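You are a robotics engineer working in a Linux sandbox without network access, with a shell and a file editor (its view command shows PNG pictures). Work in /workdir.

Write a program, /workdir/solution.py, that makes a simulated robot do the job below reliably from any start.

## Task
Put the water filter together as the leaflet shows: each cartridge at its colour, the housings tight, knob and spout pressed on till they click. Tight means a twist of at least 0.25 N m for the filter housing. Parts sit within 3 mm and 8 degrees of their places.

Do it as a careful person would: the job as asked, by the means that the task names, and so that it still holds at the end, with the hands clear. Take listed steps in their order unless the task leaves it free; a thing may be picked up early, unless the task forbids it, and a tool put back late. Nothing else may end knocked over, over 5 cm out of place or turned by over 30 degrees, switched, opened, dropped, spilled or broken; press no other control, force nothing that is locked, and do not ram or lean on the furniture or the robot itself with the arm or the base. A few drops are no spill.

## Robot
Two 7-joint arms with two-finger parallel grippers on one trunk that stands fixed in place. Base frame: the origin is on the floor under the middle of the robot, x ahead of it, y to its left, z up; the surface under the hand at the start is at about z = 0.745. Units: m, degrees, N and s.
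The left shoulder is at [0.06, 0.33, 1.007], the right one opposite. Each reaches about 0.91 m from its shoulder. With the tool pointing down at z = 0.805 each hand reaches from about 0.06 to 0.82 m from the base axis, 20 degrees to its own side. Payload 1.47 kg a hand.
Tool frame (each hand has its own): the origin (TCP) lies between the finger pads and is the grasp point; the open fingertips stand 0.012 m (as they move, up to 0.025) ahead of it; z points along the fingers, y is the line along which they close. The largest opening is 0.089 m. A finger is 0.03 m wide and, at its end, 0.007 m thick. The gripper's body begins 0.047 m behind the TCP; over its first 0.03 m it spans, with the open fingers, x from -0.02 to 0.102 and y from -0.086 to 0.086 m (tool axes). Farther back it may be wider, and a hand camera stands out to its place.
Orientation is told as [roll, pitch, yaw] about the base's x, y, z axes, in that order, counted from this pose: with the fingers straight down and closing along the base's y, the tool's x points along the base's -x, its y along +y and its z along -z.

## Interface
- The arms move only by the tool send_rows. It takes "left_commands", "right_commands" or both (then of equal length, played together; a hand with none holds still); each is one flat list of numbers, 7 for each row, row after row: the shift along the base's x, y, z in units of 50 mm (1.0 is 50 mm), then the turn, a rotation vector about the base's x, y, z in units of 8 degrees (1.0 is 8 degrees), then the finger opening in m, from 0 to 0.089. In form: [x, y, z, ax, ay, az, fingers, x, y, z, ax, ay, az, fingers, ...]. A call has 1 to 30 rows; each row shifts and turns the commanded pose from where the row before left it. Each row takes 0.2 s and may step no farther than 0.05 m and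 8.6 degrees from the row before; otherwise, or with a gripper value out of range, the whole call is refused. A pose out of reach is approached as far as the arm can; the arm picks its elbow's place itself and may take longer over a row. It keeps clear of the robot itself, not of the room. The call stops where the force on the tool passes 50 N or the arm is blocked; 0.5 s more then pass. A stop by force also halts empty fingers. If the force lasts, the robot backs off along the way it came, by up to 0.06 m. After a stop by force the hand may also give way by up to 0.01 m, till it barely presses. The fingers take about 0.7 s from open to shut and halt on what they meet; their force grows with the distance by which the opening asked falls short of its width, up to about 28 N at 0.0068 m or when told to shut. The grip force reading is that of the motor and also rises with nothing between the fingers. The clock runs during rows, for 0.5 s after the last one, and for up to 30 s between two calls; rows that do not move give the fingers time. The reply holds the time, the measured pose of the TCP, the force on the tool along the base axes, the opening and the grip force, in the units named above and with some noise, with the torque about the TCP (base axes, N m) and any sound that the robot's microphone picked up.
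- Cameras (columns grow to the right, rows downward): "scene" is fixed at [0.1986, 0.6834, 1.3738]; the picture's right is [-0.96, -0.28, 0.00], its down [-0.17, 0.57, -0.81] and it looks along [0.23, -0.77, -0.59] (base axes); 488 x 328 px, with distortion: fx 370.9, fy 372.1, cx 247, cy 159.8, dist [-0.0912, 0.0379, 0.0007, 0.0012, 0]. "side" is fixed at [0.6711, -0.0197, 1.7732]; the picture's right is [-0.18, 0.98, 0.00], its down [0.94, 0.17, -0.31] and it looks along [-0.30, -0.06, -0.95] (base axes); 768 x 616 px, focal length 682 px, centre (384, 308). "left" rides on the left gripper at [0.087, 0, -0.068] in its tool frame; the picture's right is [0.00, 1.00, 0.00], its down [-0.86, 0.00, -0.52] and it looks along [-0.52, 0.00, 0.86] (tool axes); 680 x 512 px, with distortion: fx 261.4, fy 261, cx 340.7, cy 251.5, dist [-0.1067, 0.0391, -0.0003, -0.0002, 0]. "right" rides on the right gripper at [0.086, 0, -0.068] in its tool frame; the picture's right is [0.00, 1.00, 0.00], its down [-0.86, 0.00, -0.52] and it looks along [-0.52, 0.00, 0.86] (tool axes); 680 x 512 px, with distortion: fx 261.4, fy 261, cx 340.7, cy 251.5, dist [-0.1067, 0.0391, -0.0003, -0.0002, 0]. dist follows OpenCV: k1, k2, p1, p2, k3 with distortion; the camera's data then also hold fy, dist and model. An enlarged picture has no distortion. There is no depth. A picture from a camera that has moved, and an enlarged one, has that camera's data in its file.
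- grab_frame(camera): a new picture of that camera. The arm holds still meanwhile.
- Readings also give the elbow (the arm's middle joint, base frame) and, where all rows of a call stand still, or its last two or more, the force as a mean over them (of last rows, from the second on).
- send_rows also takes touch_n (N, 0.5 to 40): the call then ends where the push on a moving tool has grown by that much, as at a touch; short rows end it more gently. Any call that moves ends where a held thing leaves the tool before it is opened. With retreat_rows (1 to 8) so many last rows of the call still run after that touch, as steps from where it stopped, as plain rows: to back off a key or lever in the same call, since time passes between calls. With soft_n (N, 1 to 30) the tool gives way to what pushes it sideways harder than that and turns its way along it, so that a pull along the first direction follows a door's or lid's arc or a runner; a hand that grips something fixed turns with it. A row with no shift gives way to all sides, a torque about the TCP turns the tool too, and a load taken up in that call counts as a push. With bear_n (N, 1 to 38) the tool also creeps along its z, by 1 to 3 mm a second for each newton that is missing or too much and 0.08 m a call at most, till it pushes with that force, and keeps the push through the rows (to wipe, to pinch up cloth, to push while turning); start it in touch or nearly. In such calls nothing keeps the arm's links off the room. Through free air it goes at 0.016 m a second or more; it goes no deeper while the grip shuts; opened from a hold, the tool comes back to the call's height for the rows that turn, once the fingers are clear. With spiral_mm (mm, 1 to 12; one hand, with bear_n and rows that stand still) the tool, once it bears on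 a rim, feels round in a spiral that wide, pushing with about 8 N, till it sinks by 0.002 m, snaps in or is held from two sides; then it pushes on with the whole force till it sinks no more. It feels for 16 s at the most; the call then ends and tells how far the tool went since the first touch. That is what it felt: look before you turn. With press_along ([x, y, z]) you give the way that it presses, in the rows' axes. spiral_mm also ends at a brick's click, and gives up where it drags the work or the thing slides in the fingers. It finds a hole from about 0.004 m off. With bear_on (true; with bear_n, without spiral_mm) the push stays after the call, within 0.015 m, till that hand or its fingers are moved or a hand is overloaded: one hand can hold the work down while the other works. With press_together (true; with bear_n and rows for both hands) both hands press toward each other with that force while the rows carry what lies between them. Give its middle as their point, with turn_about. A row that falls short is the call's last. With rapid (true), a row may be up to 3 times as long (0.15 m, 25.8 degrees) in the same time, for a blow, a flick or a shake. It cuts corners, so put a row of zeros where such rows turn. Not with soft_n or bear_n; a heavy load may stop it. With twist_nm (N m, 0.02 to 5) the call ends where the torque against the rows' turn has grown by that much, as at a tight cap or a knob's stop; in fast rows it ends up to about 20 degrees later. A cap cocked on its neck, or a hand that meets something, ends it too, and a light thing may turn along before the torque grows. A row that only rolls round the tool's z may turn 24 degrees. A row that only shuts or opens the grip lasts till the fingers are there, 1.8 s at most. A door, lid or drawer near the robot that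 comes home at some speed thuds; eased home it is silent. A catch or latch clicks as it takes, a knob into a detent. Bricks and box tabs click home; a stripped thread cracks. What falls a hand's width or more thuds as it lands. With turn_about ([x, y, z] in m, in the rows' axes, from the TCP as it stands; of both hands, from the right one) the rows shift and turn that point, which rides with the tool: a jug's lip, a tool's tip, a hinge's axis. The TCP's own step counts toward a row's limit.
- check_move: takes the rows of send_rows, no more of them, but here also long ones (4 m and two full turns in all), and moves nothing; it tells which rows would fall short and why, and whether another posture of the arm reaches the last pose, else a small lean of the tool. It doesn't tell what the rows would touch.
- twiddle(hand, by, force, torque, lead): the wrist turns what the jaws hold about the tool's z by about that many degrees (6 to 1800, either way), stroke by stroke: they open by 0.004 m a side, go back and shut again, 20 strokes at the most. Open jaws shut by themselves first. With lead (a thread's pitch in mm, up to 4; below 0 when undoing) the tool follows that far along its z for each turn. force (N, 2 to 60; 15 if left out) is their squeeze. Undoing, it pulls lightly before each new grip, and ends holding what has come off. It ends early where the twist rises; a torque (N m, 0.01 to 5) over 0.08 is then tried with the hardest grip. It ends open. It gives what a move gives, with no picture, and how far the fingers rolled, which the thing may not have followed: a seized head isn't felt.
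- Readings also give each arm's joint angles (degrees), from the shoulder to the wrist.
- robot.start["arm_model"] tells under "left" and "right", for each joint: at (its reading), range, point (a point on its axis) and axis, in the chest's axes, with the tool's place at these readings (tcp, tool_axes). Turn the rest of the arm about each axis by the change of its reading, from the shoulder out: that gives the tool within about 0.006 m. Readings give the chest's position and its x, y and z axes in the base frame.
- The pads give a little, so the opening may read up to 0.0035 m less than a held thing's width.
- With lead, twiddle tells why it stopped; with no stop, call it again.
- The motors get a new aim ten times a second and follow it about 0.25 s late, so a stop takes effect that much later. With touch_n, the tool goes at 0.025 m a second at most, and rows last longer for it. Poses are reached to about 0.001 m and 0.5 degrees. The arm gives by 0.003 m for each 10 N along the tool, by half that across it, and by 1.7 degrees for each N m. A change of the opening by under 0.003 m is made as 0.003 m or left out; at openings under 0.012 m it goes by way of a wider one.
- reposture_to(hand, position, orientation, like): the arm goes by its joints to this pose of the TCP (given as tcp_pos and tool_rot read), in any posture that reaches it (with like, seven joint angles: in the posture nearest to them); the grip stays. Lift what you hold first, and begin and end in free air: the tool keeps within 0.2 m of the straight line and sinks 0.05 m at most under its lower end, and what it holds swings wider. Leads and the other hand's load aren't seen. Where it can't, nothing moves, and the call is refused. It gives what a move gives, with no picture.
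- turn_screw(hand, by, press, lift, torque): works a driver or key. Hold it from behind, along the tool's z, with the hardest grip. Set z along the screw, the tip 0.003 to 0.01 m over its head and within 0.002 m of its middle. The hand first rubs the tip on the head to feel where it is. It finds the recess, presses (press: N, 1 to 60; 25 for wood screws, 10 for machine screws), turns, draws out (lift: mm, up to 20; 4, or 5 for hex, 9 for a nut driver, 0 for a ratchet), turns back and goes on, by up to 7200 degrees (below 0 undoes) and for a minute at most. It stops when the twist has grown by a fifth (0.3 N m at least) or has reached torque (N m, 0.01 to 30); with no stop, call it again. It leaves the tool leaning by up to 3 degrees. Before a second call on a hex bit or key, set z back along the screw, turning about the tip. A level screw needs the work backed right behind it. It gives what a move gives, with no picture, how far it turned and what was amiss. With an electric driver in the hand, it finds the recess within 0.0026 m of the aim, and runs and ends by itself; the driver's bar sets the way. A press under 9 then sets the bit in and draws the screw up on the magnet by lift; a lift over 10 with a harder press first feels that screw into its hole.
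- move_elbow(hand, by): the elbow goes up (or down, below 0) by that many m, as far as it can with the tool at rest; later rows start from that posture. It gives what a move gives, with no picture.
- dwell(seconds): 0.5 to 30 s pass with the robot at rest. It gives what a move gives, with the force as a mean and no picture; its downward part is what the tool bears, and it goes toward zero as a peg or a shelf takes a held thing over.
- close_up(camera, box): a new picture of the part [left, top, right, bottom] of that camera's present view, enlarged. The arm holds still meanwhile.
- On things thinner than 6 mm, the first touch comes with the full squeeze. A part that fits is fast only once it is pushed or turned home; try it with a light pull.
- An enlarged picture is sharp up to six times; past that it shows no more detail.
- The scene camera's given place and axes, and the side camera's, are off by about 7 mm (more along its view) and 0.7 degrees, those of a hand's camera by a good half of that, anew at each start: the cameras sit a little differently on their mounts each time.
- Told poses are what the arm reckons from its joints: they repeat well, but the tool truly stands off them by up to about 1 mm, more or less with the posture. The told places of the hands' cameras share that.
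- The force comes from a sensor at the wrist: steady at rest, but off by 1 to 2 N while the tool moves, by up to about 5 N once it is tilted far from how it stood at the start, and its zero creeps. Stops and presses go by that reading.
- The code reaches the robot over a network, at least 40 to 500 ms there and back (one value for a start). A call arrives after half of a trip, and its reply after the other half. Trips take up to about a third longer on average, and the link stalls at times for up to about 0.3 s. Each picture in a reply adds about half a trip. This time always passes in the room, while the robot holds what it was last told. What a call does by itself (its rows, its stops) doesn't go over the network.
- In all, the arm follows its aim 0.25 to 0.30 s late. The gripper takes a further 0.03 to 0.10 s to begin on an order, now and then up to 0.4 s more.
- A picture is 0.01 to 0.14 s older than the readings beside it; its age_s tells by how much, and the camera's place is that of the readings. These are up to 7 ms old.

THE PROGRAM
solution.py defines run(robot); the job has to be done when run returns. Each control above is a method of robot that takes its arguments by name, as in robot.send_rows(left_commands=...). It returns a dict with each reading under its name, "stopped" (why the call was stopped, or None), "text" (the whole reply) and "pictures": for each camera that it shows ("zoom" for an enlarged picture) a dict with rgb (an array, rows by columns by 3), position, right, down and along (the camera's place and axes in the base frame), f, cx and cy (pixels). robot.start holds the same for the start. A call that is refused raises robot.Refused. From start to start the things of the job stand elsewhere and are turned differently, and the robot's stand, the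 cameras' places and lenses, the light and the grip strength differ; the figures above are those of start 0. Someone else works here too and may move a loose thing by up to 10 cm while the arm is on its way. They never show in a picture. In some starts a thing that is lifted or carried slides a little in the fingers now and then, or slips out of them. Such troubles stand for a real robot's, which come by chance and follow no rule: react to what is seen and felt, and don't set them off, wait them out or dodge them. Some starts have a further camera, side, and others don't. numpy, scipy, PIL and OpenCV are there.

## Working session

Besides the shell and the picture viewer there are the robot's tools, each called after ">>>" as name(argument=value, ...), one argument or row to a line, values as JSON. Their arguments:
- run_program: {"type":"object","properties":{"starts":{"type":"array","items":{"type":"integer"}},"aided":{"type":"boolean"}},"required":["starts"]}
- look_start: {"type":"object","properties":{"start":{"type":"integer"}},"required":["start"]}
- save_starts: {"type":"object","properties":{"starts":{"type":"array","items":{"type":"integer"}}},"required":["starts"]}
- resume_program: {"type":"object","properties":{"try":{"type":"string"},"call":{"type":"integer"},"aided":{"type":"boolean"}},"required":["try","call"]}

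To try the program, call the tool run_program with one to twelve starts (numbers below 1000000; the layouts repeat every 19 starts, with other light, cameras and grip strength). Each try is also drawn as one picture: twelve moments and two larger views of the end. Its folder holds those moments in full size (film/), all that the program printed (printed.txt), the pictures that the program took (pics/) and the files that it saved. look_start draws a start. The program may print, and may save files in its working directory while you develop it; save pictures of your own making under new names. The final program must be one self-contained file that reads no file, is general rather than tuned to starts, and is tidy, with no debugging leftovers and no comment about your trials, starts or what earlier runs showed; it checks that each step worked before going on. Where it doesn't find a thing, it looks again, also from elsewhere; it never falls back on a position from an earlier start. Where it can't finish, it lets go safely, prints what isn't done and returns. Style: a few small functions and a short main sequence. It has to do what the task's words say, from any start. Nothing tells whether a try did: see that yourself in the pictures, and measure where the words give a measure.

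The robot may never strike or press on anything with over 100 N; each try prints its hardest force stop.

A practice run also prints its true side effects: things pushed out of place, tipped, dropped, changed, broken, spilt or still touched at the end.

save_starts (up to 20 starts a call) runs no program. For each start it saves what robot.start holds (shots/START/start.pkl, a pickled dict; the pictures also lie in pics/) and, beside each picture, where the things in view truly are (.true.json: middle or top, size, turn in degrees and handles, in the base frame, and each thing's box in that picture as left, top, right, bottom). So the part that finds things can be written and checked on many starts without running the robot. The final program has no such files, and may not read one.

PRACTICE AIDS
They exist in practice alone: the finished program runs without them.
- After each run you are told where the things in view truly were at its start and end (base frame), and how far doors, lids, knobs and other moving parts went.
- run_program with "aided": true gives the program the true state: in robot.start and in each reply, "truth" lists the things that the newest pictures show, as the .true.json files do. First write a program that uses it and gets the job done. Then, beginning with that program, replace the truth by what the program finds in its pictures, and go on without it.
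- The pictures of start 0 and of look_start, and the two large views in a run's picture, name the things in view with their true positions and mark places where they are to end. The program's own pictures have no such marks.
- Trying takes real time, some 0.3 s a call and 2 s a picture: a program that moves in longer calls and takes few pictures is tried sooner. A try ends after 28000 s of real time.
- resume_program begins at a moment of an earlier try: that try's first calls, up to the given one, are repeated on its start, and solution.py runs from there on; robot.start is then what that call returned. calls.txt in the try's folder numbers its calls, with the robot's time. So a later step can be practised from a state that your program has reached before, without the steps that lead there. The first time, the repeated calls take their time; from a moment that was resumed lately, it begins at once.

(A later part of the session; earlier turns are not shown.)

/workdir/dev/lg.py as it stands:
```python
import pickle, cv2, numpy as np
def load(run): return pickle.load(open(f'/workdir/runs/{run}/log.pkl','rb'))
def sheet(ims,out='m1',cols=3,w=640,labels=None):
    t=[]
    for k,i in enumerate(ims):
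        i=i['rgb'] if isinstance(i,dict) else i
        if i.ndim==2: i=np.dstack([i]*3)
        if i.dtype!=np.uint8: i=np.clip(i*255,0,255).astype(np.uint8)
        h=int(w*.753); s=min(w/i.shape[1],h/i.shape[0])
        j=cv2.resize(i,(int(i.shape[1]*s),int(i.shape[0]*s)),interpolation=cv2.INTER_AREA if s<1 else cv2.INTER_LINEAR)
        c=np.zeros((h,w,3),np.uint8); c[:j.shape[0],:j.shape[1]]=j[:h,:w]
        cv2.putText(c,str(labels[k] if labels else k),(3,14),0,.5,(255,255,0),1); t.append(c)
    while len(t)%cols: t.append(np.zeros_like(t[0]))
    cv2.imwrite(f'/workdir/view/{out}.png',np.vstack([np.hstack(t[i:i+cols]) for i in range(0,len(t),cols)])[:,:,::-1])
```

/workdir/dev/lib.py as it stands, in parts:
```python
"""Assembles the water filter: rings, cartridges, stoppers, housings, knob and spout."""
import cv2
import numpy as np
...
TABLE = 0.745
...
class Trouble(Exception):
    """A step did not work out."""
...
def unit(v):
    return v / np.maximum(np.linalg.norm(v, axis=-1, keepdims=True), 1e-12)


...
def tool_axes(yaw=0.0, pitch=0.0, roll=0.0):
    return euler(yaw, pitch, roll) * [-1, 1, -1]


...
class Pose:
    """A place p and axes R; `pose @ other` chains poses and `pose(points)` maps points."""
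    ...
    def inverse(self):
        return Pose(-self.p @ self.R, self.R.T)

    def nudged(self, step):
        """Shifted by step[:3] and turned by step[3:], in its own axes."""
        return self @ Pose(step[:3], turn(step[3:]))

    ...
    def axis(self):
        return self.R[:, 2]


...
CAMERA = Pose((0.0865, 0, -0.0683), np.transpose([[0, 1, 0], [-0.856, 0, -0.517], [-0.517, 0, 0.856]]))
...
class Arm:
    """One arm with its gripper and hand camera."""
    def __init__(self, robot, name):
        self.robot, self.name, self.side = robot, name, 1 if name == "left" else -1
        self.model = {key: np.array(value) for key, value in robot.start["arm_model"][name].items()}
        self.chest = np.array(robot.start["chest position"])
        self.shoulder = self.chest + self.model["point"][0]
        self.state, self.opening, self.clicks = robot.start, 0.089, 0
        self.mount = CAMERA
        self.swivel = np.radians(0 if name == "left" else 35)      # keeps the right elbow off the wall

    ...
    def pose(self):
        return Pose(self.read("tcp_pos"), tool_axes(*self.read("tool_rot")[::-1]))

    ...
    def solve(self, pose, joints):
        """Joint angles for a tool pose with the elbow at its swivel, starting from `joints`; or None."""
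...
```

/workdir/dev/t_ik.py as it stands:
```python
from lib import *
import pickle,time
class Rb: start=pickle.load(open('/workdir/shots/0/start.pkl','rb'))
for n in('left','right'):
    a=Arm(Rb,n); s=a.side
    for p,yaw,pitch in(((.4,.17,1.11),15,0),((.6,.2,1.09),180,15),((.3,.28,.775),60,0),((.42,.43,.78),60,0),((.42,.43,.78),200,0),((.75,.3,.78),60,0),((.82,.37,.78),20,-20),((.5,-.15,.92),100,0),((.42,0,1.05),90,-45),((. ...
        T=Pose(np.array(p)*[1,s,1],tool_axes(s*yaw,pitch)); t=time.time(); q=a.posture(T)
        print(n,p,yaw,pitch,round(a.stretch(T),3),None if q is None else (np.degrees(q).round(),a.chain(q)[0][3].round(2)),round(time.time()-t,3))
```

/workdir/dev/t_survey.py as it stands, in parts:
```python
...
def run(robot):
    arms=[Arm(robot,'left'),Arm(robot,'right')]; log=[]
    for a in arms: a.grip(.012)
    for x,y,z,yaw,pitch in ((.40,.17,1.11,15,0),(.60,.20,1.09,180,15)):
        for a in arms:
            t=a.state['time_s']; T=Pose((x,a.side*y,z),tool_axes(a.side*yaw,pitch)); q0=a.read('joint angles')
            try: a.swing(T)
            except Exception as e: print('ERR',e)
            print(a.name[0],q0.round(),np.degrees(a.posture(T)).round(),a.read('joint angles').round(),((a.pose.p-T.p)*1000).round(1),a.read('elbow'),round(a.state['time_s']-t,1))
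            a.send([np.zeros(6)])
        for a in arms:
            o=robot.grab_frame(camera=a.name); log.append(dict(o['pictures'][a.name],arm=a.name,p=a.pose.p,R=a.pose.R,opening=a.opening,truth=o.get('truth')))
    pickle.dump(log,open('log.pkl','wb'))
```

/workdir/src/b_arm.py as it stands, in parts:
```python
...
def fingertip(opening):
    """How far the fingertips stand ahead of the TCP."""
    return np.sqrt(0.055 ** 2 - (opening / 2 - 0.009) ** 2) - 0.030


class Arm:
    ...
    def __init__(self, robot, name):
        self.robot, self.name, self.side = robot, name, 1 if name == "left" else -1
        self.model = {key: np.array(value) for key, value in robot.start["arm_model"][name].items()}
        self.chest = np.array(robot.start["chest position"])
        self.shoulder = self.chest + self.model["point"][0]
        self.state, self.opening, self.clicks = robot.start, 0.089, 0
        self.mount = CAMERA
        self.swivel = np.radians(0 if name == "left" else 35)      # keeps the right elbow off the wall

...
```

View /workdir/view/m1.png

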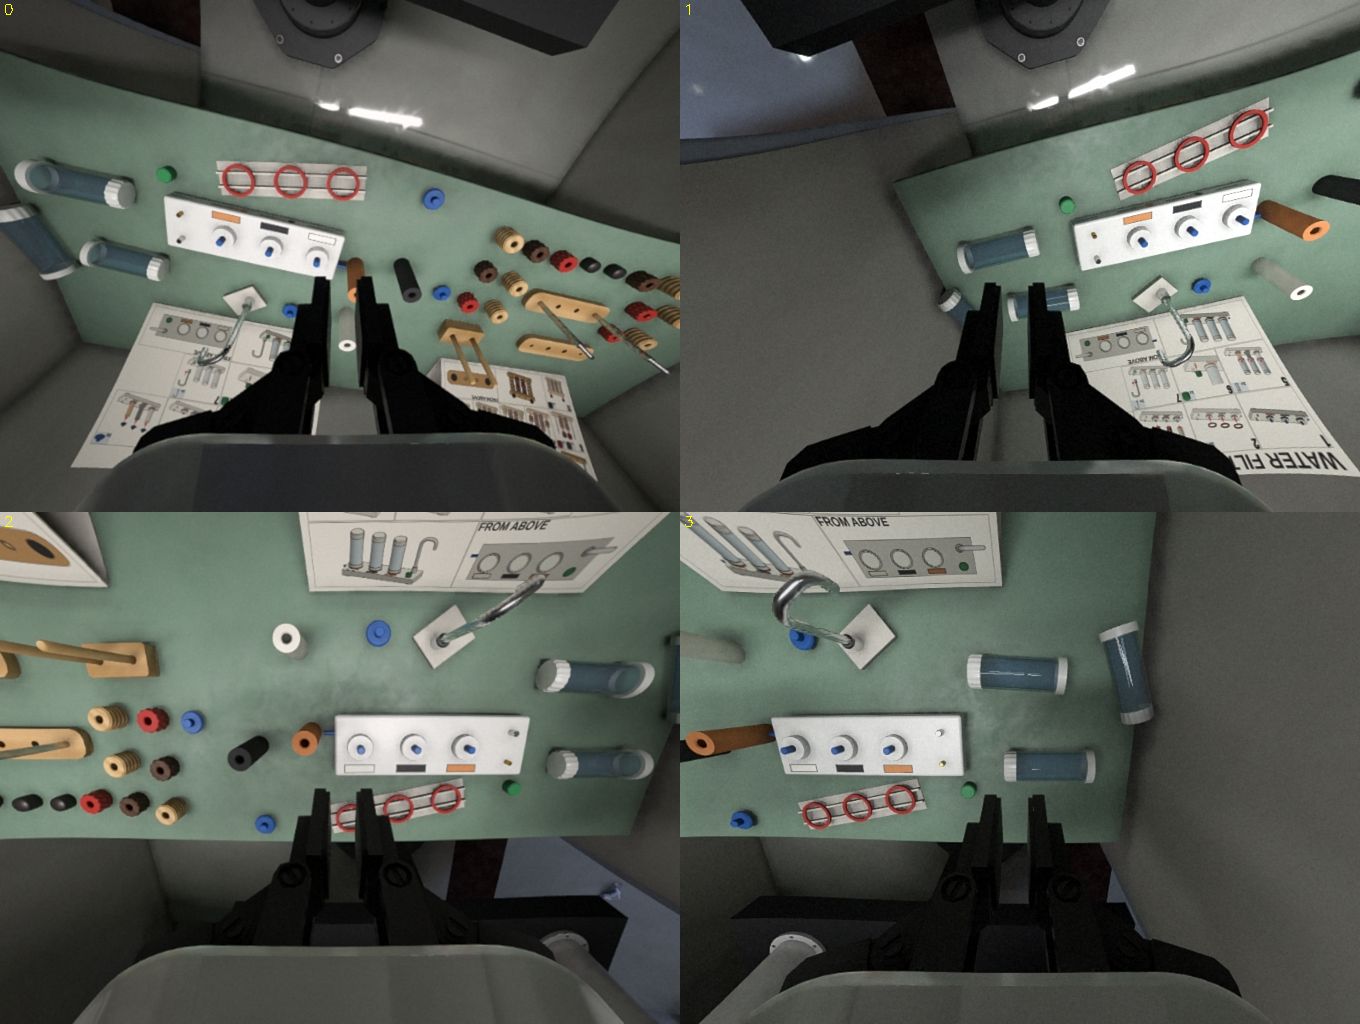

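View /workdir/view/m2.png

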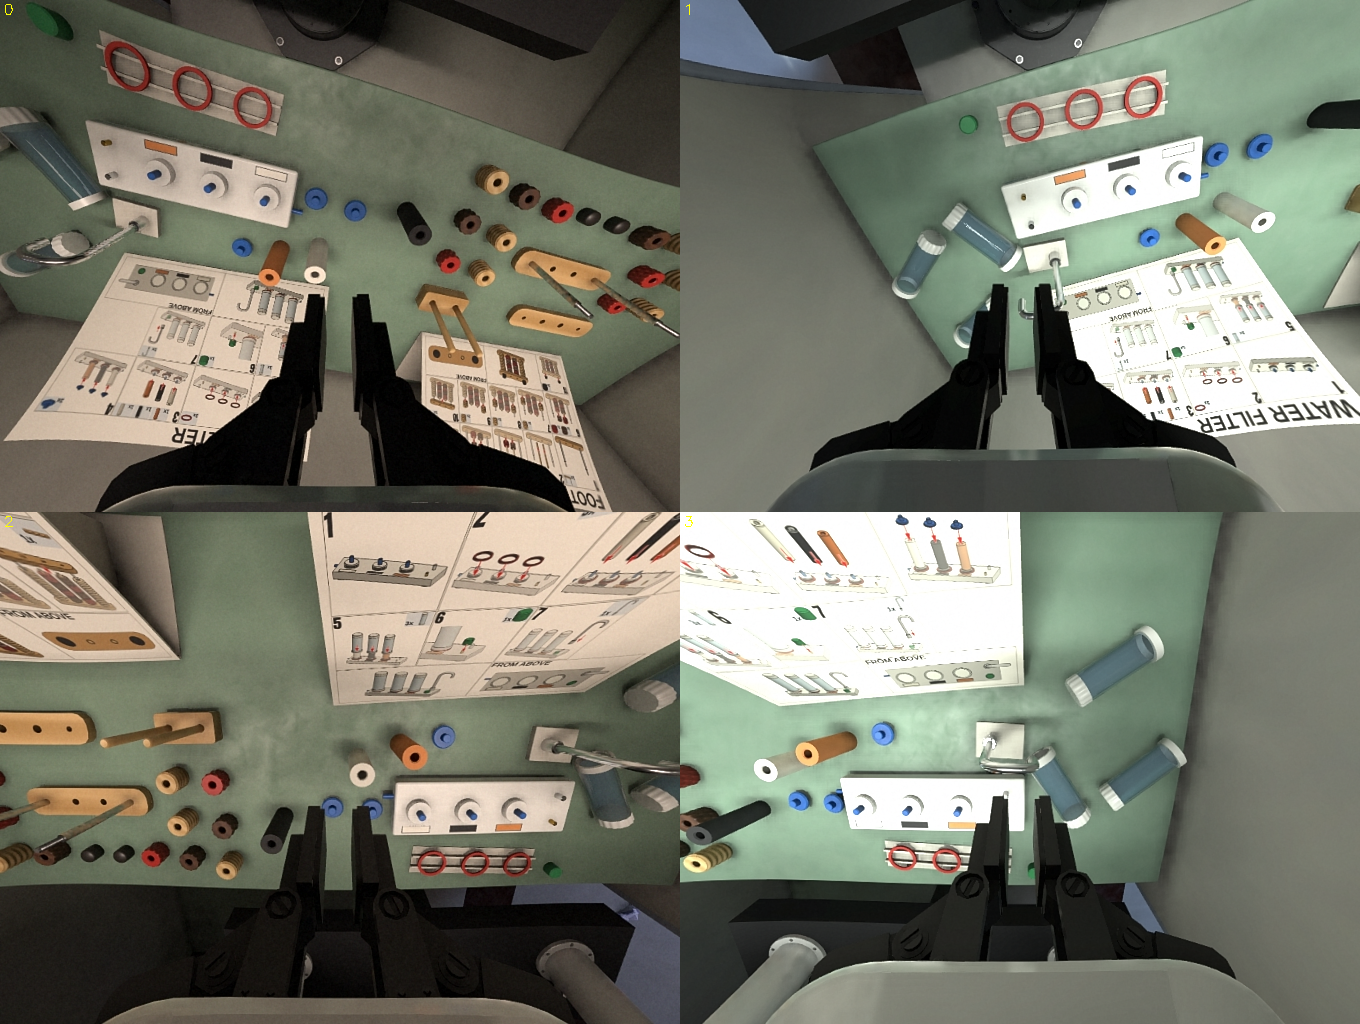

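```bash
cd /workdir/dev && cat > t_top.py <<'E'
from lib import *
from lg import *
import pickle
for i in range(0,38,3):
    s=pickle.load(open(f'/workdir/shots/{i}/start.pkl','rb'))
    class Rb: start=s
    o=''
    for n in('left','right'):
        P=s['pictures'][n]; m=Arm(Rb,n).pose.inverse()@Pose(P['position'],np.transpose([P['right'],P['down'],P['along']]))
        o+=f" {(m.p*1000).round(1)} {np.degrees(Rotation.from_matrix(CAMERA.R.T@m.R).as_rotvec()).round(1)} f{P['f']:.0f} {P.get('dist',[0])[0]}"
    print(i,o)
def top(P,z,x0=-.2,x1=1.2,y0=-.9,y1=.7,res=.0025):
    X,Y=np.meshgrid(np.arange(x1,x0,-res),np.arange(y1,y0,-res),indexing='ij')
    d=(np.dstack([X,Y,0*X+z])-P['position'])@np.array([P['right'],P['down'],P['along']]).T
    x=d[...,:2]/np.maximum(d[...,2:],1e-3); r2=(x*x).sum(-1,keepdims=True); k=P['dist']; x=x*(1+k[0]*r2+k[1]*r2*r2)
    u=(x*[P['f'],P['fy']]+[P['cx'],P['cy']]).astype(np.float32)
    im=cv2.remap(P['rgb'],u[...,0],u[...,1],1)
    for y in np.arange(-.8,.7,.1): cv2.line(im,(int((y1-y)/res),0),(int((y1-y)/res),12),(255,0,0),1); cv2.putText(im,'%.1f'%y,(int((y1-y)/res)-12,24),0,.35,(255,255,0))
    for x in np.arange(-.1,1.2,.1): cv2.putText(im,'%.1f'%x,(0,int((x1-x)/res)+3),0,.35,(255,255,0))
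    return im
a=load('011_start2'); b=load('011_start10')
sheet([top(a[1],0),top(a[3],.745),top(b[1],0),top(b[3],.745)],cols=2,w=740)
E
python3 t_top.py
```

```text
0  [ 87.5  -1.2 -68.4] [-0.  -0.1 -0.1] f261 -0.1067 [ 85.3  -0.8 -67.2] [ 0.1 -0.1 -0.2] f261 -0.1067
3  [ 86.9  -0.9 -68.5] [ 0.1  0.  -0. ] f261 -0.1067 [ 85.4  -0.6 -67. ] [ 0.1 -0.1 -0.1] f261 -0.1067
6  [ 87.3   0.6 -68.4] [-0.  -0.  -0.1] f261 -0.1067 [ 87.1  -0.8 -67. ] [-0.1 -0.1  0. ] f261 -0.1067
9  [ 85.4   0.2 -68.4] [ 0.1  0.1 -0.1] f261 -0.1067 [ 86.4   1.2 -67. ] [ 0.1  0.  -0.1] f261 -0.1067
12  [ 86.4   1.2 -68.5] [-0.  0.  0.] f261 -0.1067 [ 87.5  -0.1 -67.3] [-0.   0.1 -0. ] f261 -0.1067
15  [ 87.    0.9 -68.3] [-0.1  0.1  0.1] f261 -0.1067 [ 87.6  -0.2 -67.2] [-0.   0.1  0.1] f261 -0.1067
18  [ 86.6  -1.1 -68.3] [ 0.  -0.1 -0.1] f261 -0.1067 [ 85.5  -0.1 -67.6] [ 0.  -0.1 -0.1] f261 -0.1067
21  [ 86.   -0.6 -68.3] [-0.1  0.  -0.1] f261 -0.1067 [ 85.8   0.5 -67.2] [-0.2  0.  -0.1] f261 -0.1067
24  [ 87.1  -0.8 -68.4] [-0.1 -0.   0. ] f261 -0.1067 [ 85.5  -0.8 -67. ] [-0.1  0.   0.1] f261 -0.1067
27  [ 87.5   0.2 -68.2] [-0.  -0.1  0.1] f261 -0.1067 [ 86.6  -1.4 -67.4] [ 0.  -0.1  0. ] f261 -0.1067
30  [ 87.4  -0.2 -68.3] [-0.1  0.1 -0. ] f261 -0.1067 [ 86.1  -1.  -67.4] [-0.1  0.1  0. ] f261 -0.1067
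33  [ 87.3  -0.6 -68.2] [ 0.1 -0.1  0.1] f261 -0.1067 [ 86.   -0.9 -67.3] [ 0.  -0.1  0.1] f261 -0.1067
36  [ 87.3  -0.5 -68.3] [-0. -0.  0.] f261 -0.1067 [ 85.9  -0.8 -67.4] [-0.1 -0.  -0. ] f261 -0.1067
```

View /workdir/view/m1.png

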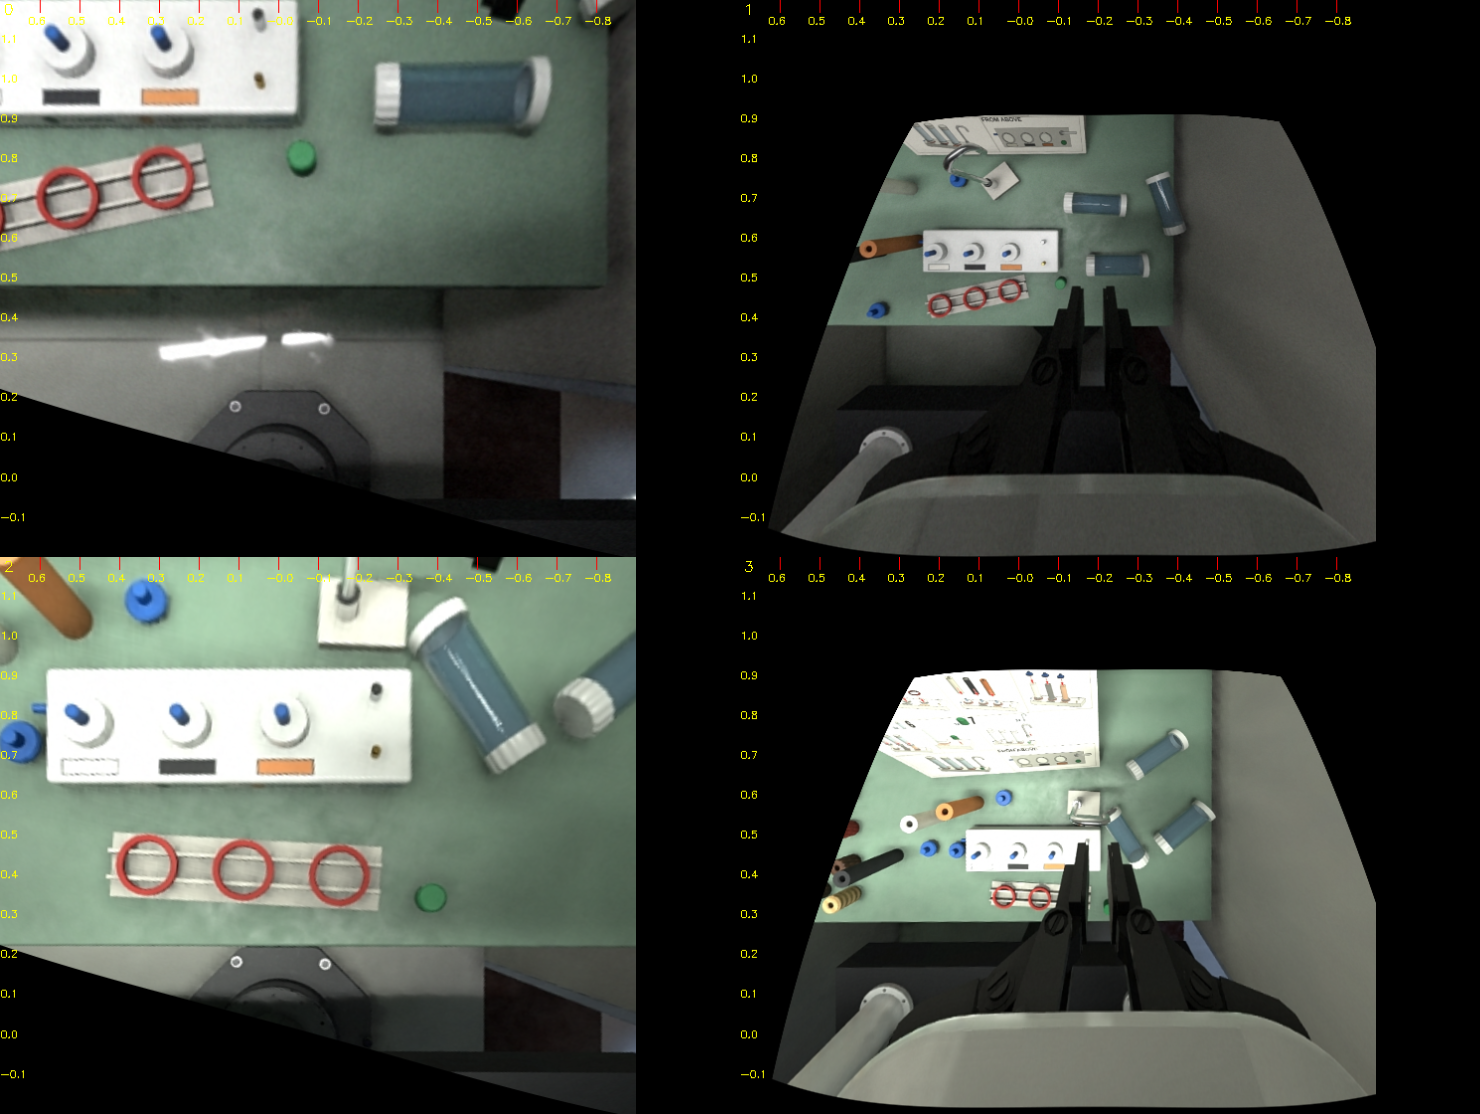

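```bash
cd /workdir && cat > src/c_view.py <<'E'
# ---------------------------------------------------------------- pictures

def grid(*spans, step):
    """Points that fill a box, given as one (low, high) span for each axis."""
    ticks = [np.linspace(low, high, int(np.ceil((high - low) / step)) + 1) for low, high in spans]
    return np.stack(np.meshgrid(*ticks, indexing="ij"), -1).reshape(-1, len(spans))


class View:
    """A picture from a hand camera, with the state that the hand was in."""

    def __init__(self, arm, picture):
        self.arm, self.tool, self.opening = arm, arm.pose, float(arm.read("opening"))
        self.focal = np.array([picture["f"], picture.get("fy", picture["f"])])
        self.centre, self.radial = np.array([picture["cx"], picture["cy"]]), picture.get("dist", (0, 0))[:2]
        self.size = np.array(picture["rgb"].shape[1::-1])
        self.colour = cv2.GaussianBlur(np.log(picture["rgb"].astype(np.float32) + 20), (0, 0), 0.9)

    @property
    def camera(self):
        return self.tool @ self.arm.mount

    def project(self, points):
        local = self.camera.inverse()(points)
        flat = np.clip(local[..., :2] / np.maximum(local[..., 2:], 1e-3), -3, 3)
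        square = (flat ** 2).sum(-1, keepdims=True)
        return flat * (1 + self.radial[0] * square + self.radial[1] * square ** 2) * self.focal + self.centre

    def sees(self, points):
        """Which points lie in the picture and not behind the gripper."""
        pixels, eye, margin = self.project(points), self.arm.mount.p, self.arm.doubt
        seen = np.all((pixels > 4) & (pixels < self.size - 5), -1)
        way = self.tool.inverse()(points) - eye
        for x in (0.015, -0.015):
            share = (x - eye[0]) / np.minimum(way[..., 0], -1e-6)
            out = np.abs(eye[1] + share * way[..., 1]) - self.opening / 2
            back = fingertip(self.opening) - eye[2] - share * way[..., 2]
            finger = (back > -margin) & (out > -margin) & (out < 0.009 + 0.55 * back + margin)
            seen &= (share > 1) | ~(finger | (back > fingertip(self.opening) + 0.040))
        return seen

    def sample(self, image, points):
        pixels = self.project(points).astype(np.float32)
        return cv2.remap(image, pixels[..., 0], pixels[..., 1], cv2.INTER_LINEAR, borderMode=cv2.BORDER_REPLICATE)
E
sed -i 's/        self.mount = CAMERA$/        self.mount, self.doubt = CAMERA, 0.008/' src/b_arm.py
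cat src/*.py > dev/lib.py
cd dev && cat > ds.py <<'E'
from lib import *
from lg import *
import json,glob
class FA:
    def __init__(s,p,R,w,name): s.pose=Pose(p,R); s.w=w; s.mount=CAMERA; s.doubt=.008; s.name=name
    def read(s,k): return s.w
def truth(i):
    T={}
    for j in (i%19,i%19+19):
        for f in glob.glob(f'/workdir/shots/{j}/pics/*.true.json'):
            for t in json.load(open(f))['things']: T[(t['name'],round(t['centre'][0],2),round(t['centre'][1],2))]=t
    return list(T.values())
def startviews(i):
    s=pickle.load(open(f'/workdir/shots/{i}/start.pkl','rb'))
    class Rb: start=s
    out=[]
    for n in('left','right'):
        v=View(Arm(Rb,n),s['pictures'][n]); v.rgb=s['pictures'][n]['rgb']; v.truth=json.load(open(f'/workdir/shots/{i}/pics/000_{n}.true.json'))['things']; out.append(v)
    return out
def survey(run):
    out=[];arms={}
    for P in load(run):
        a=arms.setdefault(P['arm'],FA(P['p'],P['R'],P['opening'],P['arm'])); a.pose=Pose(P['p'],P['R']); a.w=P['opening']
        v=View(a,P); v.rgb=P['rgb']; v.truth=P.get('truth'); out.append(v)
    return out
E
cat > t_col.py <<'E'
from ds import *
def feat(c): return np.stack([c[...,0]-c[...,1],c[...,2]-c[...,1],c[...,1]],-1)
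def table(v):
    g=grid((.3,.8),(-.4,.45),(TABLE,TABLE),step=.01); g=g[v.sees(g)]
    f=feat(v.sample(v.colour,g[None])[0]); gr=f[:,0]+f[:,1]
    return np.median(f[gr<np.percentile(gr,35)],0),f
D={}
V=[v for i in range(38) for v in startviews(i)]
for v in V:
    t,f=table(v); D.setdefault('T0',[]).append(t)
    F=feat(v.colour)-t
    for th in v.truth:
        n=th['name']; l,tp,r,b=th['box']
        if l<2 or tp<2 or r>678 or b>510: continue
        if not v.sees(np.array(th['centre'])+grid((-.02,.02),(-.02,.02),(0,0),step=.02)).all(): continue
        P=F[tp:b,l:r]; h,w=P.shape[:2]
        if n=='seal ring': q=P.reshape(-1,3); q=q[q[:,0]>np.percentile(q[:,0],82)]
        elif 'cartridge' in n or n in('tap knob','filter housing','spout stand') or 'roller' in n: q=P[int(h*.35):int(h*.65)+1,int(w*.35):int(w*.65)+1].reshape(-1,3)
        else: continue
        D.setdefault(n,[]).append(np.median(q,0))
for k,x in D.items():
    x=np.array(x); print(k[:18].ljust(18),len(x),*[np.percentile(x[:,i],[3,15,50,85,97]).round(2) for i in range(3)])
print([t for i in range(19) for t in truth(i) if 'eaflet' in t['name']][:3])
E
python3 t_col.py
```

```text
Traceback (most recent call last):
  File "/workdir/dev/t_col.py", line 13, in <module>
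    n=th['name']; l,tp,r,b=th['box']
                           ~~^^^^^^^
KeyError: 'box'
```

```bash
cd /workdir/dev && sed -i "s/        n=th\['name'\]; l,tp,r,b=th\['box'\]/        if 'box' not in th: continue\n        n=th['name']; l,tp,r,b=th['box']/" t_col.py && python3 t_col.py
```

```text
T0                 76 [-0.2  -0.18 -0.14 -0.11 -0.08] [-0.21 -0.18 -0.15 -0.11 -0.08] [4.71 4.83 4.93 5.02 5.11]
seal ring          216 [0.72 0.76 0.82 0.88 0.94] [0.05 0.06 0.06 0.07 0.07] [-0.95 -0.81 -0.67 -0.52 -0.43]
sediment cartridge 52 [0.11 0.12 0.13 0.14 0.15] [0.02 0.03 0.04 0.05 0.05] [-0.39 -0.1   0.    0.08  0.14]
cartridge stopper  159 [-0.43 -0.39 -0.34 -0.21 -0.09] [0.47 0.55 0.62 0.65 0.66] [-0.96 -0.76 -0.58 -0.45 -0.28]
ceramic cartridge  57 [0.47 0.48 0.49 0.51 0.52] [-0.28 -0.27 -0.26 -0.24 -0.23] [-0.84 -0.69 -0.54 -0.46 -0.36]
spout stand        19 [0.16 0.16 0.16 0.16 0.17] [0.07 0.07 0.07 0.08 0.08] [0.17 0.2  0.28 0.34 0.39]
carbon cartridge   34 [0.08 0.1  0.11 0.12 0.13] [0.08 0.09 0.1  0.11 0.13] [-1.36 -1.3  -1.17 -1.11 -1.08]
filter housing     170 [-0.15 -0.09 -0.05 -0.01  0.09] [0.11 0.15 0.18 0.19 0.2 ] [-0.65 -0.54 -0.44 -0.34 -0.26]
tap knob           69 [-0.49 -0.48 -0.37 -0.23 -0.09] [-0.26 -0.25 -0.21 -0.14 -0.05] [-0.74 -0.46 -0.12  0.05  0.23]
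ribbed roller      8 [0.29 0.29 0.29 0.3  0.3 ] [-0.18 -0.18 -0.18 -0.17 -0.17] [-0.11 -0.08 -0.04  0.14  0.22]
brown studded roll 2 [0.32 0.33 0.34 0.36 0.36] [0.01 0.02 0.02 0.02 0.03] [-0.92 -0.88 -0.77 -0.66 -0.62]
red studded roller 2 [0.85 0.86 0.9  0.94 0.96] [0.06 0.06 0.07 0.07 0.07] [-0.87 -0.84 -0.77 -0.7  -0.68]
[{'name': 'leaflet', 'centre': [0.756, 0.008, 0.878], 'size': [0.42, 0.193, 0.265], 'yaw': -86.0, 'tilt': 0, 'foot_top_z': [0.745, 1.01], 'box': [185, 257, 492, 470]}, {'name': 'leaflet', 'centre': [0.718, -0.063, 0.878], 'size': [0.42, 0.193, 0.265], 'yaw': -86.0, 'tilt': 0, 'foot_top_z': [0.745, 1.01], 'box': [-19, 213, 411, 482]}]
```

```bash
cd /workdir/dev && python3 -c "
from lg import *
for r in ('006_start0','007_start0','008_start0','009_start0'):
    L=load(r); print(r,[(i,P.get('tag'),int(P['f'])) for i,P in enumerate(L)]); 
print(L[0].keys(), L[0]['r'].keys())
"
```

```text
006_start0 [(0, 'full', 261), (1, 'm0.085', 1590), (2, 'm0', 1650), (3, 'm-0.085', 1592), (4, 'm-0.155', 1525), (5, 'full', 261), (6, 'm0.085', 993), (7, 'm0', 1036), (8, 'm-0.085', 993), (9, 'm-0.155', 970), (10, 'full', 261), (11, 'm0.085', 1642), (12, 'm0', 1342), (13, 'm-0.085', 1019), (14, 'full', 261), (15, 'm0.085', 1297), (16, 'm0', 1340), (17, 'm-0.085', 1294), (18, 'm-0.155', 1241), (19, 'full', 261), (20, 'm0.085', 1019), (21, 'm0', 1342), (22, 'm-0.085', 1649), (23, 'm-0.155', 1849), (24, 'full', 261), (25, 'm0.085', 1910), (26, 'm0', 1931), (27, 'm-0.085', 1919), (28, 'm-0.155', 1850), (29, 'full', 261), (30, 'm0.085', 1940), (31, 'm0', 1631), (32, 'm-0.085', 1254), (33, 'm-0.155', 1101), (34, 'full', 261), (35, 'm0.085', 1603), (36, 'm0', 1650), (37, 'm-0.085', 1612), (38, 'm-0.155', 1526), (39, 'grip', 915), (40, 'grip', 915), (41, 'grip', 915), (42, 'grip',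 915), (43, 'grip', 915), (44, 'grip', 915)]
007_start0 [(0, 'ring', 1278), (1, 'ring', 842), (2, 'ring', 782), (3, 'ring', 807), (4, 'ring', 1216), (5, 'ring', 1278), (6, 'ring', 829), (7, 'ring', 785), (8, 'ring', 807), (9, 'ring', 1216), (10, 'ring', 1269), (11, 'ring', 845), (12, 'ring', 778), (13, 'ring', 810), (14, 'ring', 1217), (15, 'cart', 973), (16, 'cart', 614), (17, 'cart', 751), (18, 'cart', 638), (19, 'stop', 1531), (20, 'stop', 1031), (21, 'stop', 1097), (22, 'stop', 1018), (23, 'stop', 1455)]
008_start0 [(0, 'ring', 782), (1, 'ring', 782), (2, 'ring', 802), (3, 'ring', 1208), (4, 'ring', 786), (5, 'ring', 785), (6, 'ring', 802), (7, 'ring', 1208), (8, 'ring', 790), (9, 'ring', 777), (10, 'ring', 798), (11, 'ring', 1208), (12, 'dark', 1208), (13, 'dark', 261), (14, 'dark', 744), (15, 'dark', 1279), (16, 'hous', 1026), (17, 'hous', 1062), (18, 'hous', 1515), (19, 'hous', 1457), (20, 'hous', 1435), (21, 'hous', 1448)]
009_start0 [(0, '', 794), (1, '', 794), (2, '', 794), (3, '', 799), (4, '', 785), (5, '', 802), (6, '', 776), (7, '', 759), (8, 'knob', 1441), (9, 'knob', 905), (10, 'knob', 1053), (11, 'knob', 910), (12, 'spout', 819), (13, 'spout', 787), (14, 'spout', 821), (15, 'spout', 852), (16, 'spout', 542), (17, 'spout', 553), (18, 'spout', 1930), (19, 'spout', 1707)]
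dict_keys(['position', 'right', 'down', 'along', 'f', 'cx', 'cy', 'age_s', 'rgb', 'cam', 'tag', 'r']) dict_keys(['stopped', 'time_s', 'left_tcp_pos', 'left_tool_rot', 'left_wrist_force', 'left_wrist_torque', 'left_opening', 'left_grip_force', 'left_joint angles', 'left_elbow', 'right_tcp_pos', 'right_tool_rot', 'right_wrist_force', 'right_wrist_torque', 'right_opening', 'right_grip_force', 'right_joint angles', 'right_elbow', "left joints allow a turn about the tool's z of", 'chest position', 'chest axes', 'truth'])
```

```bash
cd /workdir/dev && python3 -c "
from lg import *
a,b,c,d=[load(r) for r in ('006_start0','007_start0','008_start0','009_start0')]
sheet([a[4],b[15],b[17],b[19],b[21],c[16],c[17],d[8],d[12],d[13],d[14],d[16]],cols=4,w=400)"
```

```text
(no output)
```

View /workdir/view/m1.png

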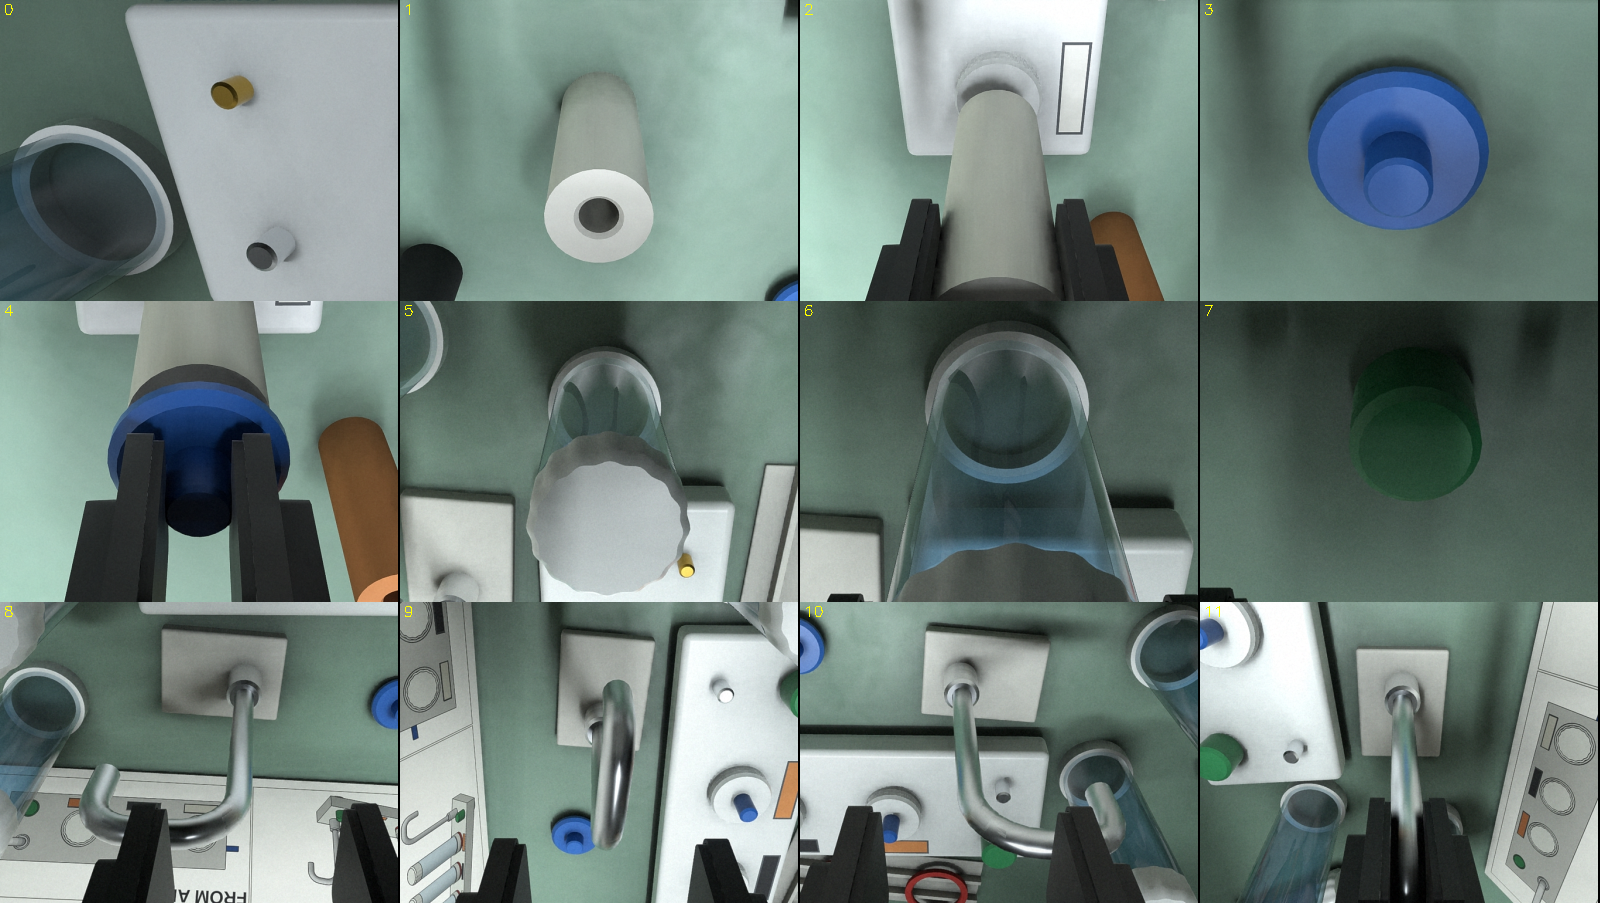

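```bash
cd /workdir && cat > src/c_view.py <<'E'
# ---------------------------------------------------------------- pictures

def grid(*spans, step):
    """Points that fill a box, given as one (low, high) span for each axis."""
    ticks = [np.linspace(low, high, int(np.ceil((high - low) / step - 1e-6)) + 1) for low, high in spans]
    return np.stack(np.meshgrid(*ticks, indexing="ij"), -1).reshape(-1, len(spans))


# log(red / green), log(blue / green) and log(green), each less the table's
COLOURS = dict(table=(0, 0, 0), white=(0.16, 0.08, 0.2), grey=(0.15, 0.09, -0.45), black=(0.11, 0.1, -1.25),
               red=(0.8, 0.06, -0.6), orange=(0.48, -0.26, -0.35), tan=(0.29, -0.18, 0), brown=(0.34, 0.02, -0.8),
               blue=(-0.33, 0.58, -0.55), green=(-0.4, -0.21, -0.25), glass=(-0.05, 0.18, -0.4))


class View:
    """A picture from a hand camera, with the state that the hand was in."""

    def __init__(self, arm, picture):
        self.arm, self.tool, self.opening = arm, arm.pose, float(arm.read("opening"))
        self.focal = np.array([picture["f"], picture.get("fy", picture["f"])])
        self.centre, self.radial = np.array([picture["cx"], picture["cy"]]), picture.get("dist", (0, 0))[:2]
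        rgb = picture["rgb"].astype(np.float32)
        self.size = np.array(rgb.shape[1::-1])
        self.image = cv2.GaussianBlur(np.log(rgb + 4 + 0.15 * np.median(rgb)), (0, 0), 0.9)

    @property
    def camera(self):
        return self.tool @ self.arm.mount

    def project(self, points):
        local = self.camera.inverse()(points)
        flat = np.clip(local[..., :2] / np.maximum(local[..., 2:], 1e-3), -3, 3)
        square = (flat ** 2).sum(-1, keepdims=True)
        return flat * (1 + self.radial[0] * square + self.radial[1] * square ** 2) * self.focal + self.centre

    def sees(self, points):
        """Which points lie in the picture and not behind the gripper."""
        pixels, eye, margin = self.project(points), self.arm.mount.p, self.arm.doubt
        seen = np.all((pixels > 4) & (pixels < self.size - 5), -1)
        way = self.tool.inverse()(points) - eye
        for x in (0.015, -0.015):
            share = (x - eye[0]) / np.minimum(way[..., 0], -1e-6)
            out = np.abs(eye[1] + share * way[..., 1]) - self.opening / 2
            back = fingertip(self.opening) - eye[2] - share * way[..., 2]
            finger = (back > -margin) & (out > -margin) & (out < 0.009 + 0.55 * back + margin)
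            seen &= (share > 1) | ~(finger | (back > fingertip(self.opening) + 0.040))
        return seen

    @staticmethod
    def sample(image, pixels):
        return cv2.remap(image, pixels.astype(np.float32), None, cv2.INTER_LINEAR, borderMode=cv2.BORDER_REPLICATE)

    @cached_property
    def shares(self):
        """For each named colour, a picture of how well the pixels match it."""
        tint = self.image @ np.float32([[1, 0, 0], [-1, -1, 1], [0, 1, 0]])
        cloth = grid((0.3, 0.85), (-0.45, 0.5), (TABLE, TABLE), step=0.007)
        cloth = self.sample(tint, self.project(cloth[self.sees(cloth)])[None])[0]
        pallor = cloth[:, 0] + cloth[:, 1]
        tint = tint - np.median(cloth[pallor < np.percentile(pallor, 5) + 0.1], 0)
        odds = np.array([-(((tint - np.float32(colour)) / np.float32([0.08, 0.08, 0.45])) ** 2).sum(-1)
                         for colour in COLOURS.values()])
        odds = np.exp(odds - odds.max(0))
        return dict(zip(COLOURS, odds / odds.sum(0)))

    def edges(self, points, tangents, reach):
        """Looks for edges within `reach` across an outline; gives their pixels, their normals and which were found."""
        pixels = self.project(points)
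        normals = unit(self.project(points + 1e-4 * tangents) - pixels)[:, ::-1] * [1, -1]
        scale = self.focal[0] / np.median(self.camera.inverse()(points)[:, 2])
        width = max(2, round(reach * scale))
        steps = np.arange(-width - 2, width + 3)
        lines = pixels[:, None] + steps[:, None] * normals[:, None]
        profile = sum(self.sample(self.image, lines + side * normals[:, None, ::-1] * [1, -1]) for side in (-2, 0, 2))
        slope = np.linalg.norm(profile[:, 2:] - profile[:, :-2], axis=-1) / 3
        before, peak, after = slope[:, :-2], slope[:, 1:-1], slope[:, 2:]
        worth = np.sqrt(peak) * (peak > before) * (peak >= after) * (peak > 0.06) / (1 + (steps[2:-2] / width) ** 2)
        best = np.arange(len(points)), worth.argmax(1)
        offset = steps[2:-2][best[1]] + (after - before)[best] / (2 * np.abs(2 * peak - before - after)[best] + 1e-6)
        return pixels + offset[:, None] * normals, normals / scale, worth[best] > 0


E
cat > src/d_shape.py <<'E'
# ---------------------------------------------------------------- shapes

def circle(radius, z, x=0.0, y=0.0):
    angles = np.linspace(0, 2 * np.pi, int(24 + 1500 * radius))
    return np.c_[x + radius * np.cos(angles), y + radius * np.sin(angles), z + 0 * angles]


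def stroke(*corners, step=0.003):
    """Points along a line through these corners."""
    pieces = [np.linspace(a, b, int(np.linalg.norm(np.subtract(a, b)) / step) + 1, endpoint=False)
              for a, b in zip(corners, corners[1:])]
    return np.vstack(pieces + [corners[-1]])


def rectangle(x, y, z):
    return [stroke((x[i], y[0], z), (x[i], y[1], z)) for i in (0, 1)] + \
           [stroke((x[0], y[i], z), (x[1], y[i], z)) for i in (0, 1)]


def rod(radius, low, high, x=0.0, y=0.0):
    """An upright cylinder, as its two ends and its radius."""
    return x, y, low, x, y, high, radius


def hidden(points, eye, rods):
    """Which points lie behind one of the rods."""
    axes, lengths = unit(rods[:, 3:6] - rods[:, :3]), np.linalg.norm(rods[:, 3:6] - rods[:, :3], axis=1)
    start, way = points[:, None] - rods[:, :3], (eye - points)[:, None]
    height, climb = (start * axes).sum(-1), (way * axes).sum(-1) + 1e-9
    first, last = np.clip(np.sort([(3e-4 - height) / climb, (lengths - 3e-4 - height) / climb], 0), 0, 1)
    start, way = start - height[..., None] * axes, way - climb[..., None] * axes
    nearest = np.clip(-(start * way).sum(-1) / (way * way).sum(-1), first, last)
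    return np.any((first < last) & (np.linalg.norm(start + nearest[..., None] * way, axis=-1) < rods[:, 6] - 3e-4), 1)


class Shape:
    """A kind of thing: the rods that make it up, its sharp edges and the colours by which it is found."""

    def __init__(self, name, rods, lines, marks=()):
        self.name, self.rods, self.lines, self.marks = name, np.array(rods), lines, marks

    def outline(self, eye):
        """Points and tangents of the edges and of the rods' contours, as seen from `eye`."""
        lines = list(self.lines)
        for a, b, radius in zip(self.rods[:, :3], self.rods[:, 3:6], self.rods[:, 6]):
            across = np.cross(unit(b - a), eye - a)
            sine = min(1, radius / np.linalg.norm(across))
            toward, across = np.cross(unit(across), unit(b - a)) * sine, unit(across) * np.sqrt(1 - sine ** 2)
            if sine < 0.8 and np.linalg.norm(b - a) > 0.005:
                lines += [stroke(a, b) + radius * (toward + side * across) for side in (1, -1)]
        return np.vstack([(line[1:] + line[:-1]) / 2 for line in lines]), \
            unit(np.vstack([np.diff(line, axis=0) for line in lines]))


class Thing:
    """A shape at a pose."""

    def __init__(self, shape, pose):
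        self.shape, self.pose = shape, pose

    @property
    def rods(self):
        rods = self.shape.rods
        return np.c_[self.pose(rods[:, :3]), self.pose(rods[:, 3:6]), rods[:, 6]]

    def match(self, view, reach, others=()):
        """Pairs the visible outline with edges in a picture."""
        points, tangents = self.shape.outline(self.pose.inverse()(view.camera.p))
        rods = np.vstack([thing.rods for thing in (self, *others)])
        seen = view.sees(self.pose(points)) & ~hidden(self.pose(points), view.camera.p, rods)
        if seen.sum() < 8:
            raise Trouble(f"the {self.shape.name} is out of sight")
        return view, points[seen], *view.edges(self.pose(points[seen]), tangents[seen] @ self.pose.R.T, reach)

    def adjust(self, matches, frame, spread, tolerance):
        """Brings the outline onto the matched edges; gives the share of it that then lies on them.

        `spread` tells how far the thing may shift along and turn about the axes of `frame`;
        six more numbers tell the same for the camera on its mount.
        """
        arm, start, spread = matches[0][0].arm, frame.inverse() @ self.pose, np.r_[spread, np.zeros(6)][:12]
        mount, free = arm.mount, np.eye(12)[spread > 0] * spread

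        def misses(steps):
            self.pose, arm.mount = frame.nudged((steps @ free)[:6]) @ start, mount.nudged((steps @ free)[6:])
            return np.concatenate([np.where(found, ((view.project(self.pose(points)) - pixels) * normals).sum(1), 1)
                                   for view, points, pixels, normals, found in matches]) / tolerance

        steps = np.zeros(len(free))
        for _ in range(5):
            miss = misses(steps)
            slopes = np.transpose([(misses(steps + 1e-3 * step) - miss) / 1e-3 for step in np.eye(len(free))])
            weighted = 0.2 * slopes.T / (1 + miss ** 2)
            steps -= np.linalg.solve(weighted @ slopes + np.eye(len(free)), weighted @ miss + steps)
        return np.mean(np.abs(misses(steps)) < 2)
E
sed -i 's/^import cv2$/from functools import cached_property\n\nimport cv2/' src/a_base.py
cat src/*.py > dev/lib.py
cd dev && cat >> ds.py <<'E'
def oldlog(run):
    out=[];arms={}
    for P in load(run):
        n=P['cam']; r=P['r']; a=arms.setdefault(n,FA((0,0,0),np.eye(3),0,n)); a.doubt=.003
        a.pose=Pose(r[n+'_tcp_pos'],tool_axes(*r[n+'_tool_rot'][::-1])); a.w=r[n+'_opening']
        v=View(a,P); v.rgb=P['rgb']; v.tag=P['tag']; v.truth=r.get('truth'); out.append(v)
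    return out
def draw(v,things,reach=.001,others=()):
    im=v.rgb.copy()
    if np.median(im)<70: im=np.clip(im*(90/np.median(im)),0,255).astype(np.uint8)
    for t in things:
        try: _,p,px,n,f=t.match(v,reach,others)
        except Trouble: continue
        u=v.project(t.pose(p)); m=np.abs(((u-px)*n).sum(1))
        for a,ok,mm in zip(u,f,m): cv2.circle(im,(int(a[0]*8),int(a[1]*8)),12,(255,255,0) if ok and mm<.0004 else (255,0,255),-1,cv2.LINE_AA,3)
    return im
E
cat t_ik.py >/dev/null; sed -n 1,200p m2.py | head -60
```

```text
from meas import *
import re
src=open('m1.py').read()
names='x y yaw z pitch lx lw lh rs hs hb rb kx ky kr kh sx sy sr sh'.split()
exec(src[src.index('def model'):src.index('p=p0.copy()')])
G=np.array([.085,-.037,.025,.007,.006,.0283,.0118,.0195,-.026,-.163,.0039,.011,.024,-.163,.005,.015])
def fit(L,p0,sig):
    p=p0.copy()
    for it,rad in enumerate([.005,.004,.003,.002,.001,.0007]):
        obs=[]
        for P in L:
            X,O,W=model(np.r_[0,0,0,0,G],(P['position']-p[[0,1,3]])); T=lambda q,X:Rot.from_euler('z',q[2]).apply(X)+q[[0,1,3]]
            obs.append((X,)+search(P,p[4:],T(p,X),O,W,rad))
        def res(q):
            return np.concatenate([(((proj(P,q[4:],T(q,X))-u)*n).sum(1)/px)[ok]/(rad/4) for P,(X,u,n,ok,px) in zip(L,obs)]+[(q-p0)/sig])
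        r=least_squares(res,p,loss='soft_l1' if it<2 else 'cauchy',x_scale=sig,max_nfev=30); p=r.x
    return p,np.median(abs(r.fun))*rad/4*1000
L=[P for P in load('006_start0') if P['tag'].startswith('m')]
p0=np.array([.4241,-.0169,0,.775,.0013,-.003,-.005,.001,.007,-.0076])
p,e=fit(L,p0,np.array([.01,.01,.1,1e-5,.01,.01,.01,.02,.02,.02])); print(np.round(p*1000,2),e)
groups={}
for P in L+[Q for Q in load('008_start0') if Q['tag']=='dark']+[load('008_start0')[i] for i in(1,3,5,7)]+[load('007_start0')[i] for i in (2,)]: groups.setdefault((tuple(np.round(P['r']['left_tcp_pos'],2)),round(P['r']['left_tool_rot'][2])),[]).append(P)
for k,g in groups.items():
    q,e=fit(g,p,np.array([.01,.01,.01,.01]+[1e-6]*6)); print([float(a) for a in k[0]],k[1],np.round(q[:4]*1000,2),round(e,2))
P=L[0]; print(P['position'],P['r']['left_tcp_pos'])
for g in groups.values():
    P=g[0]; a=P['r']['left_tool_rot']; R=Rot.from_euler('xyz',a,degrees=True).as_matrix()@np.diag([-1,1,-1]); print(np.round(R.T@(P['position']-P['r']['left_tcp_pos'])*1000,1),np.round(R.T@P['along'],4))
```

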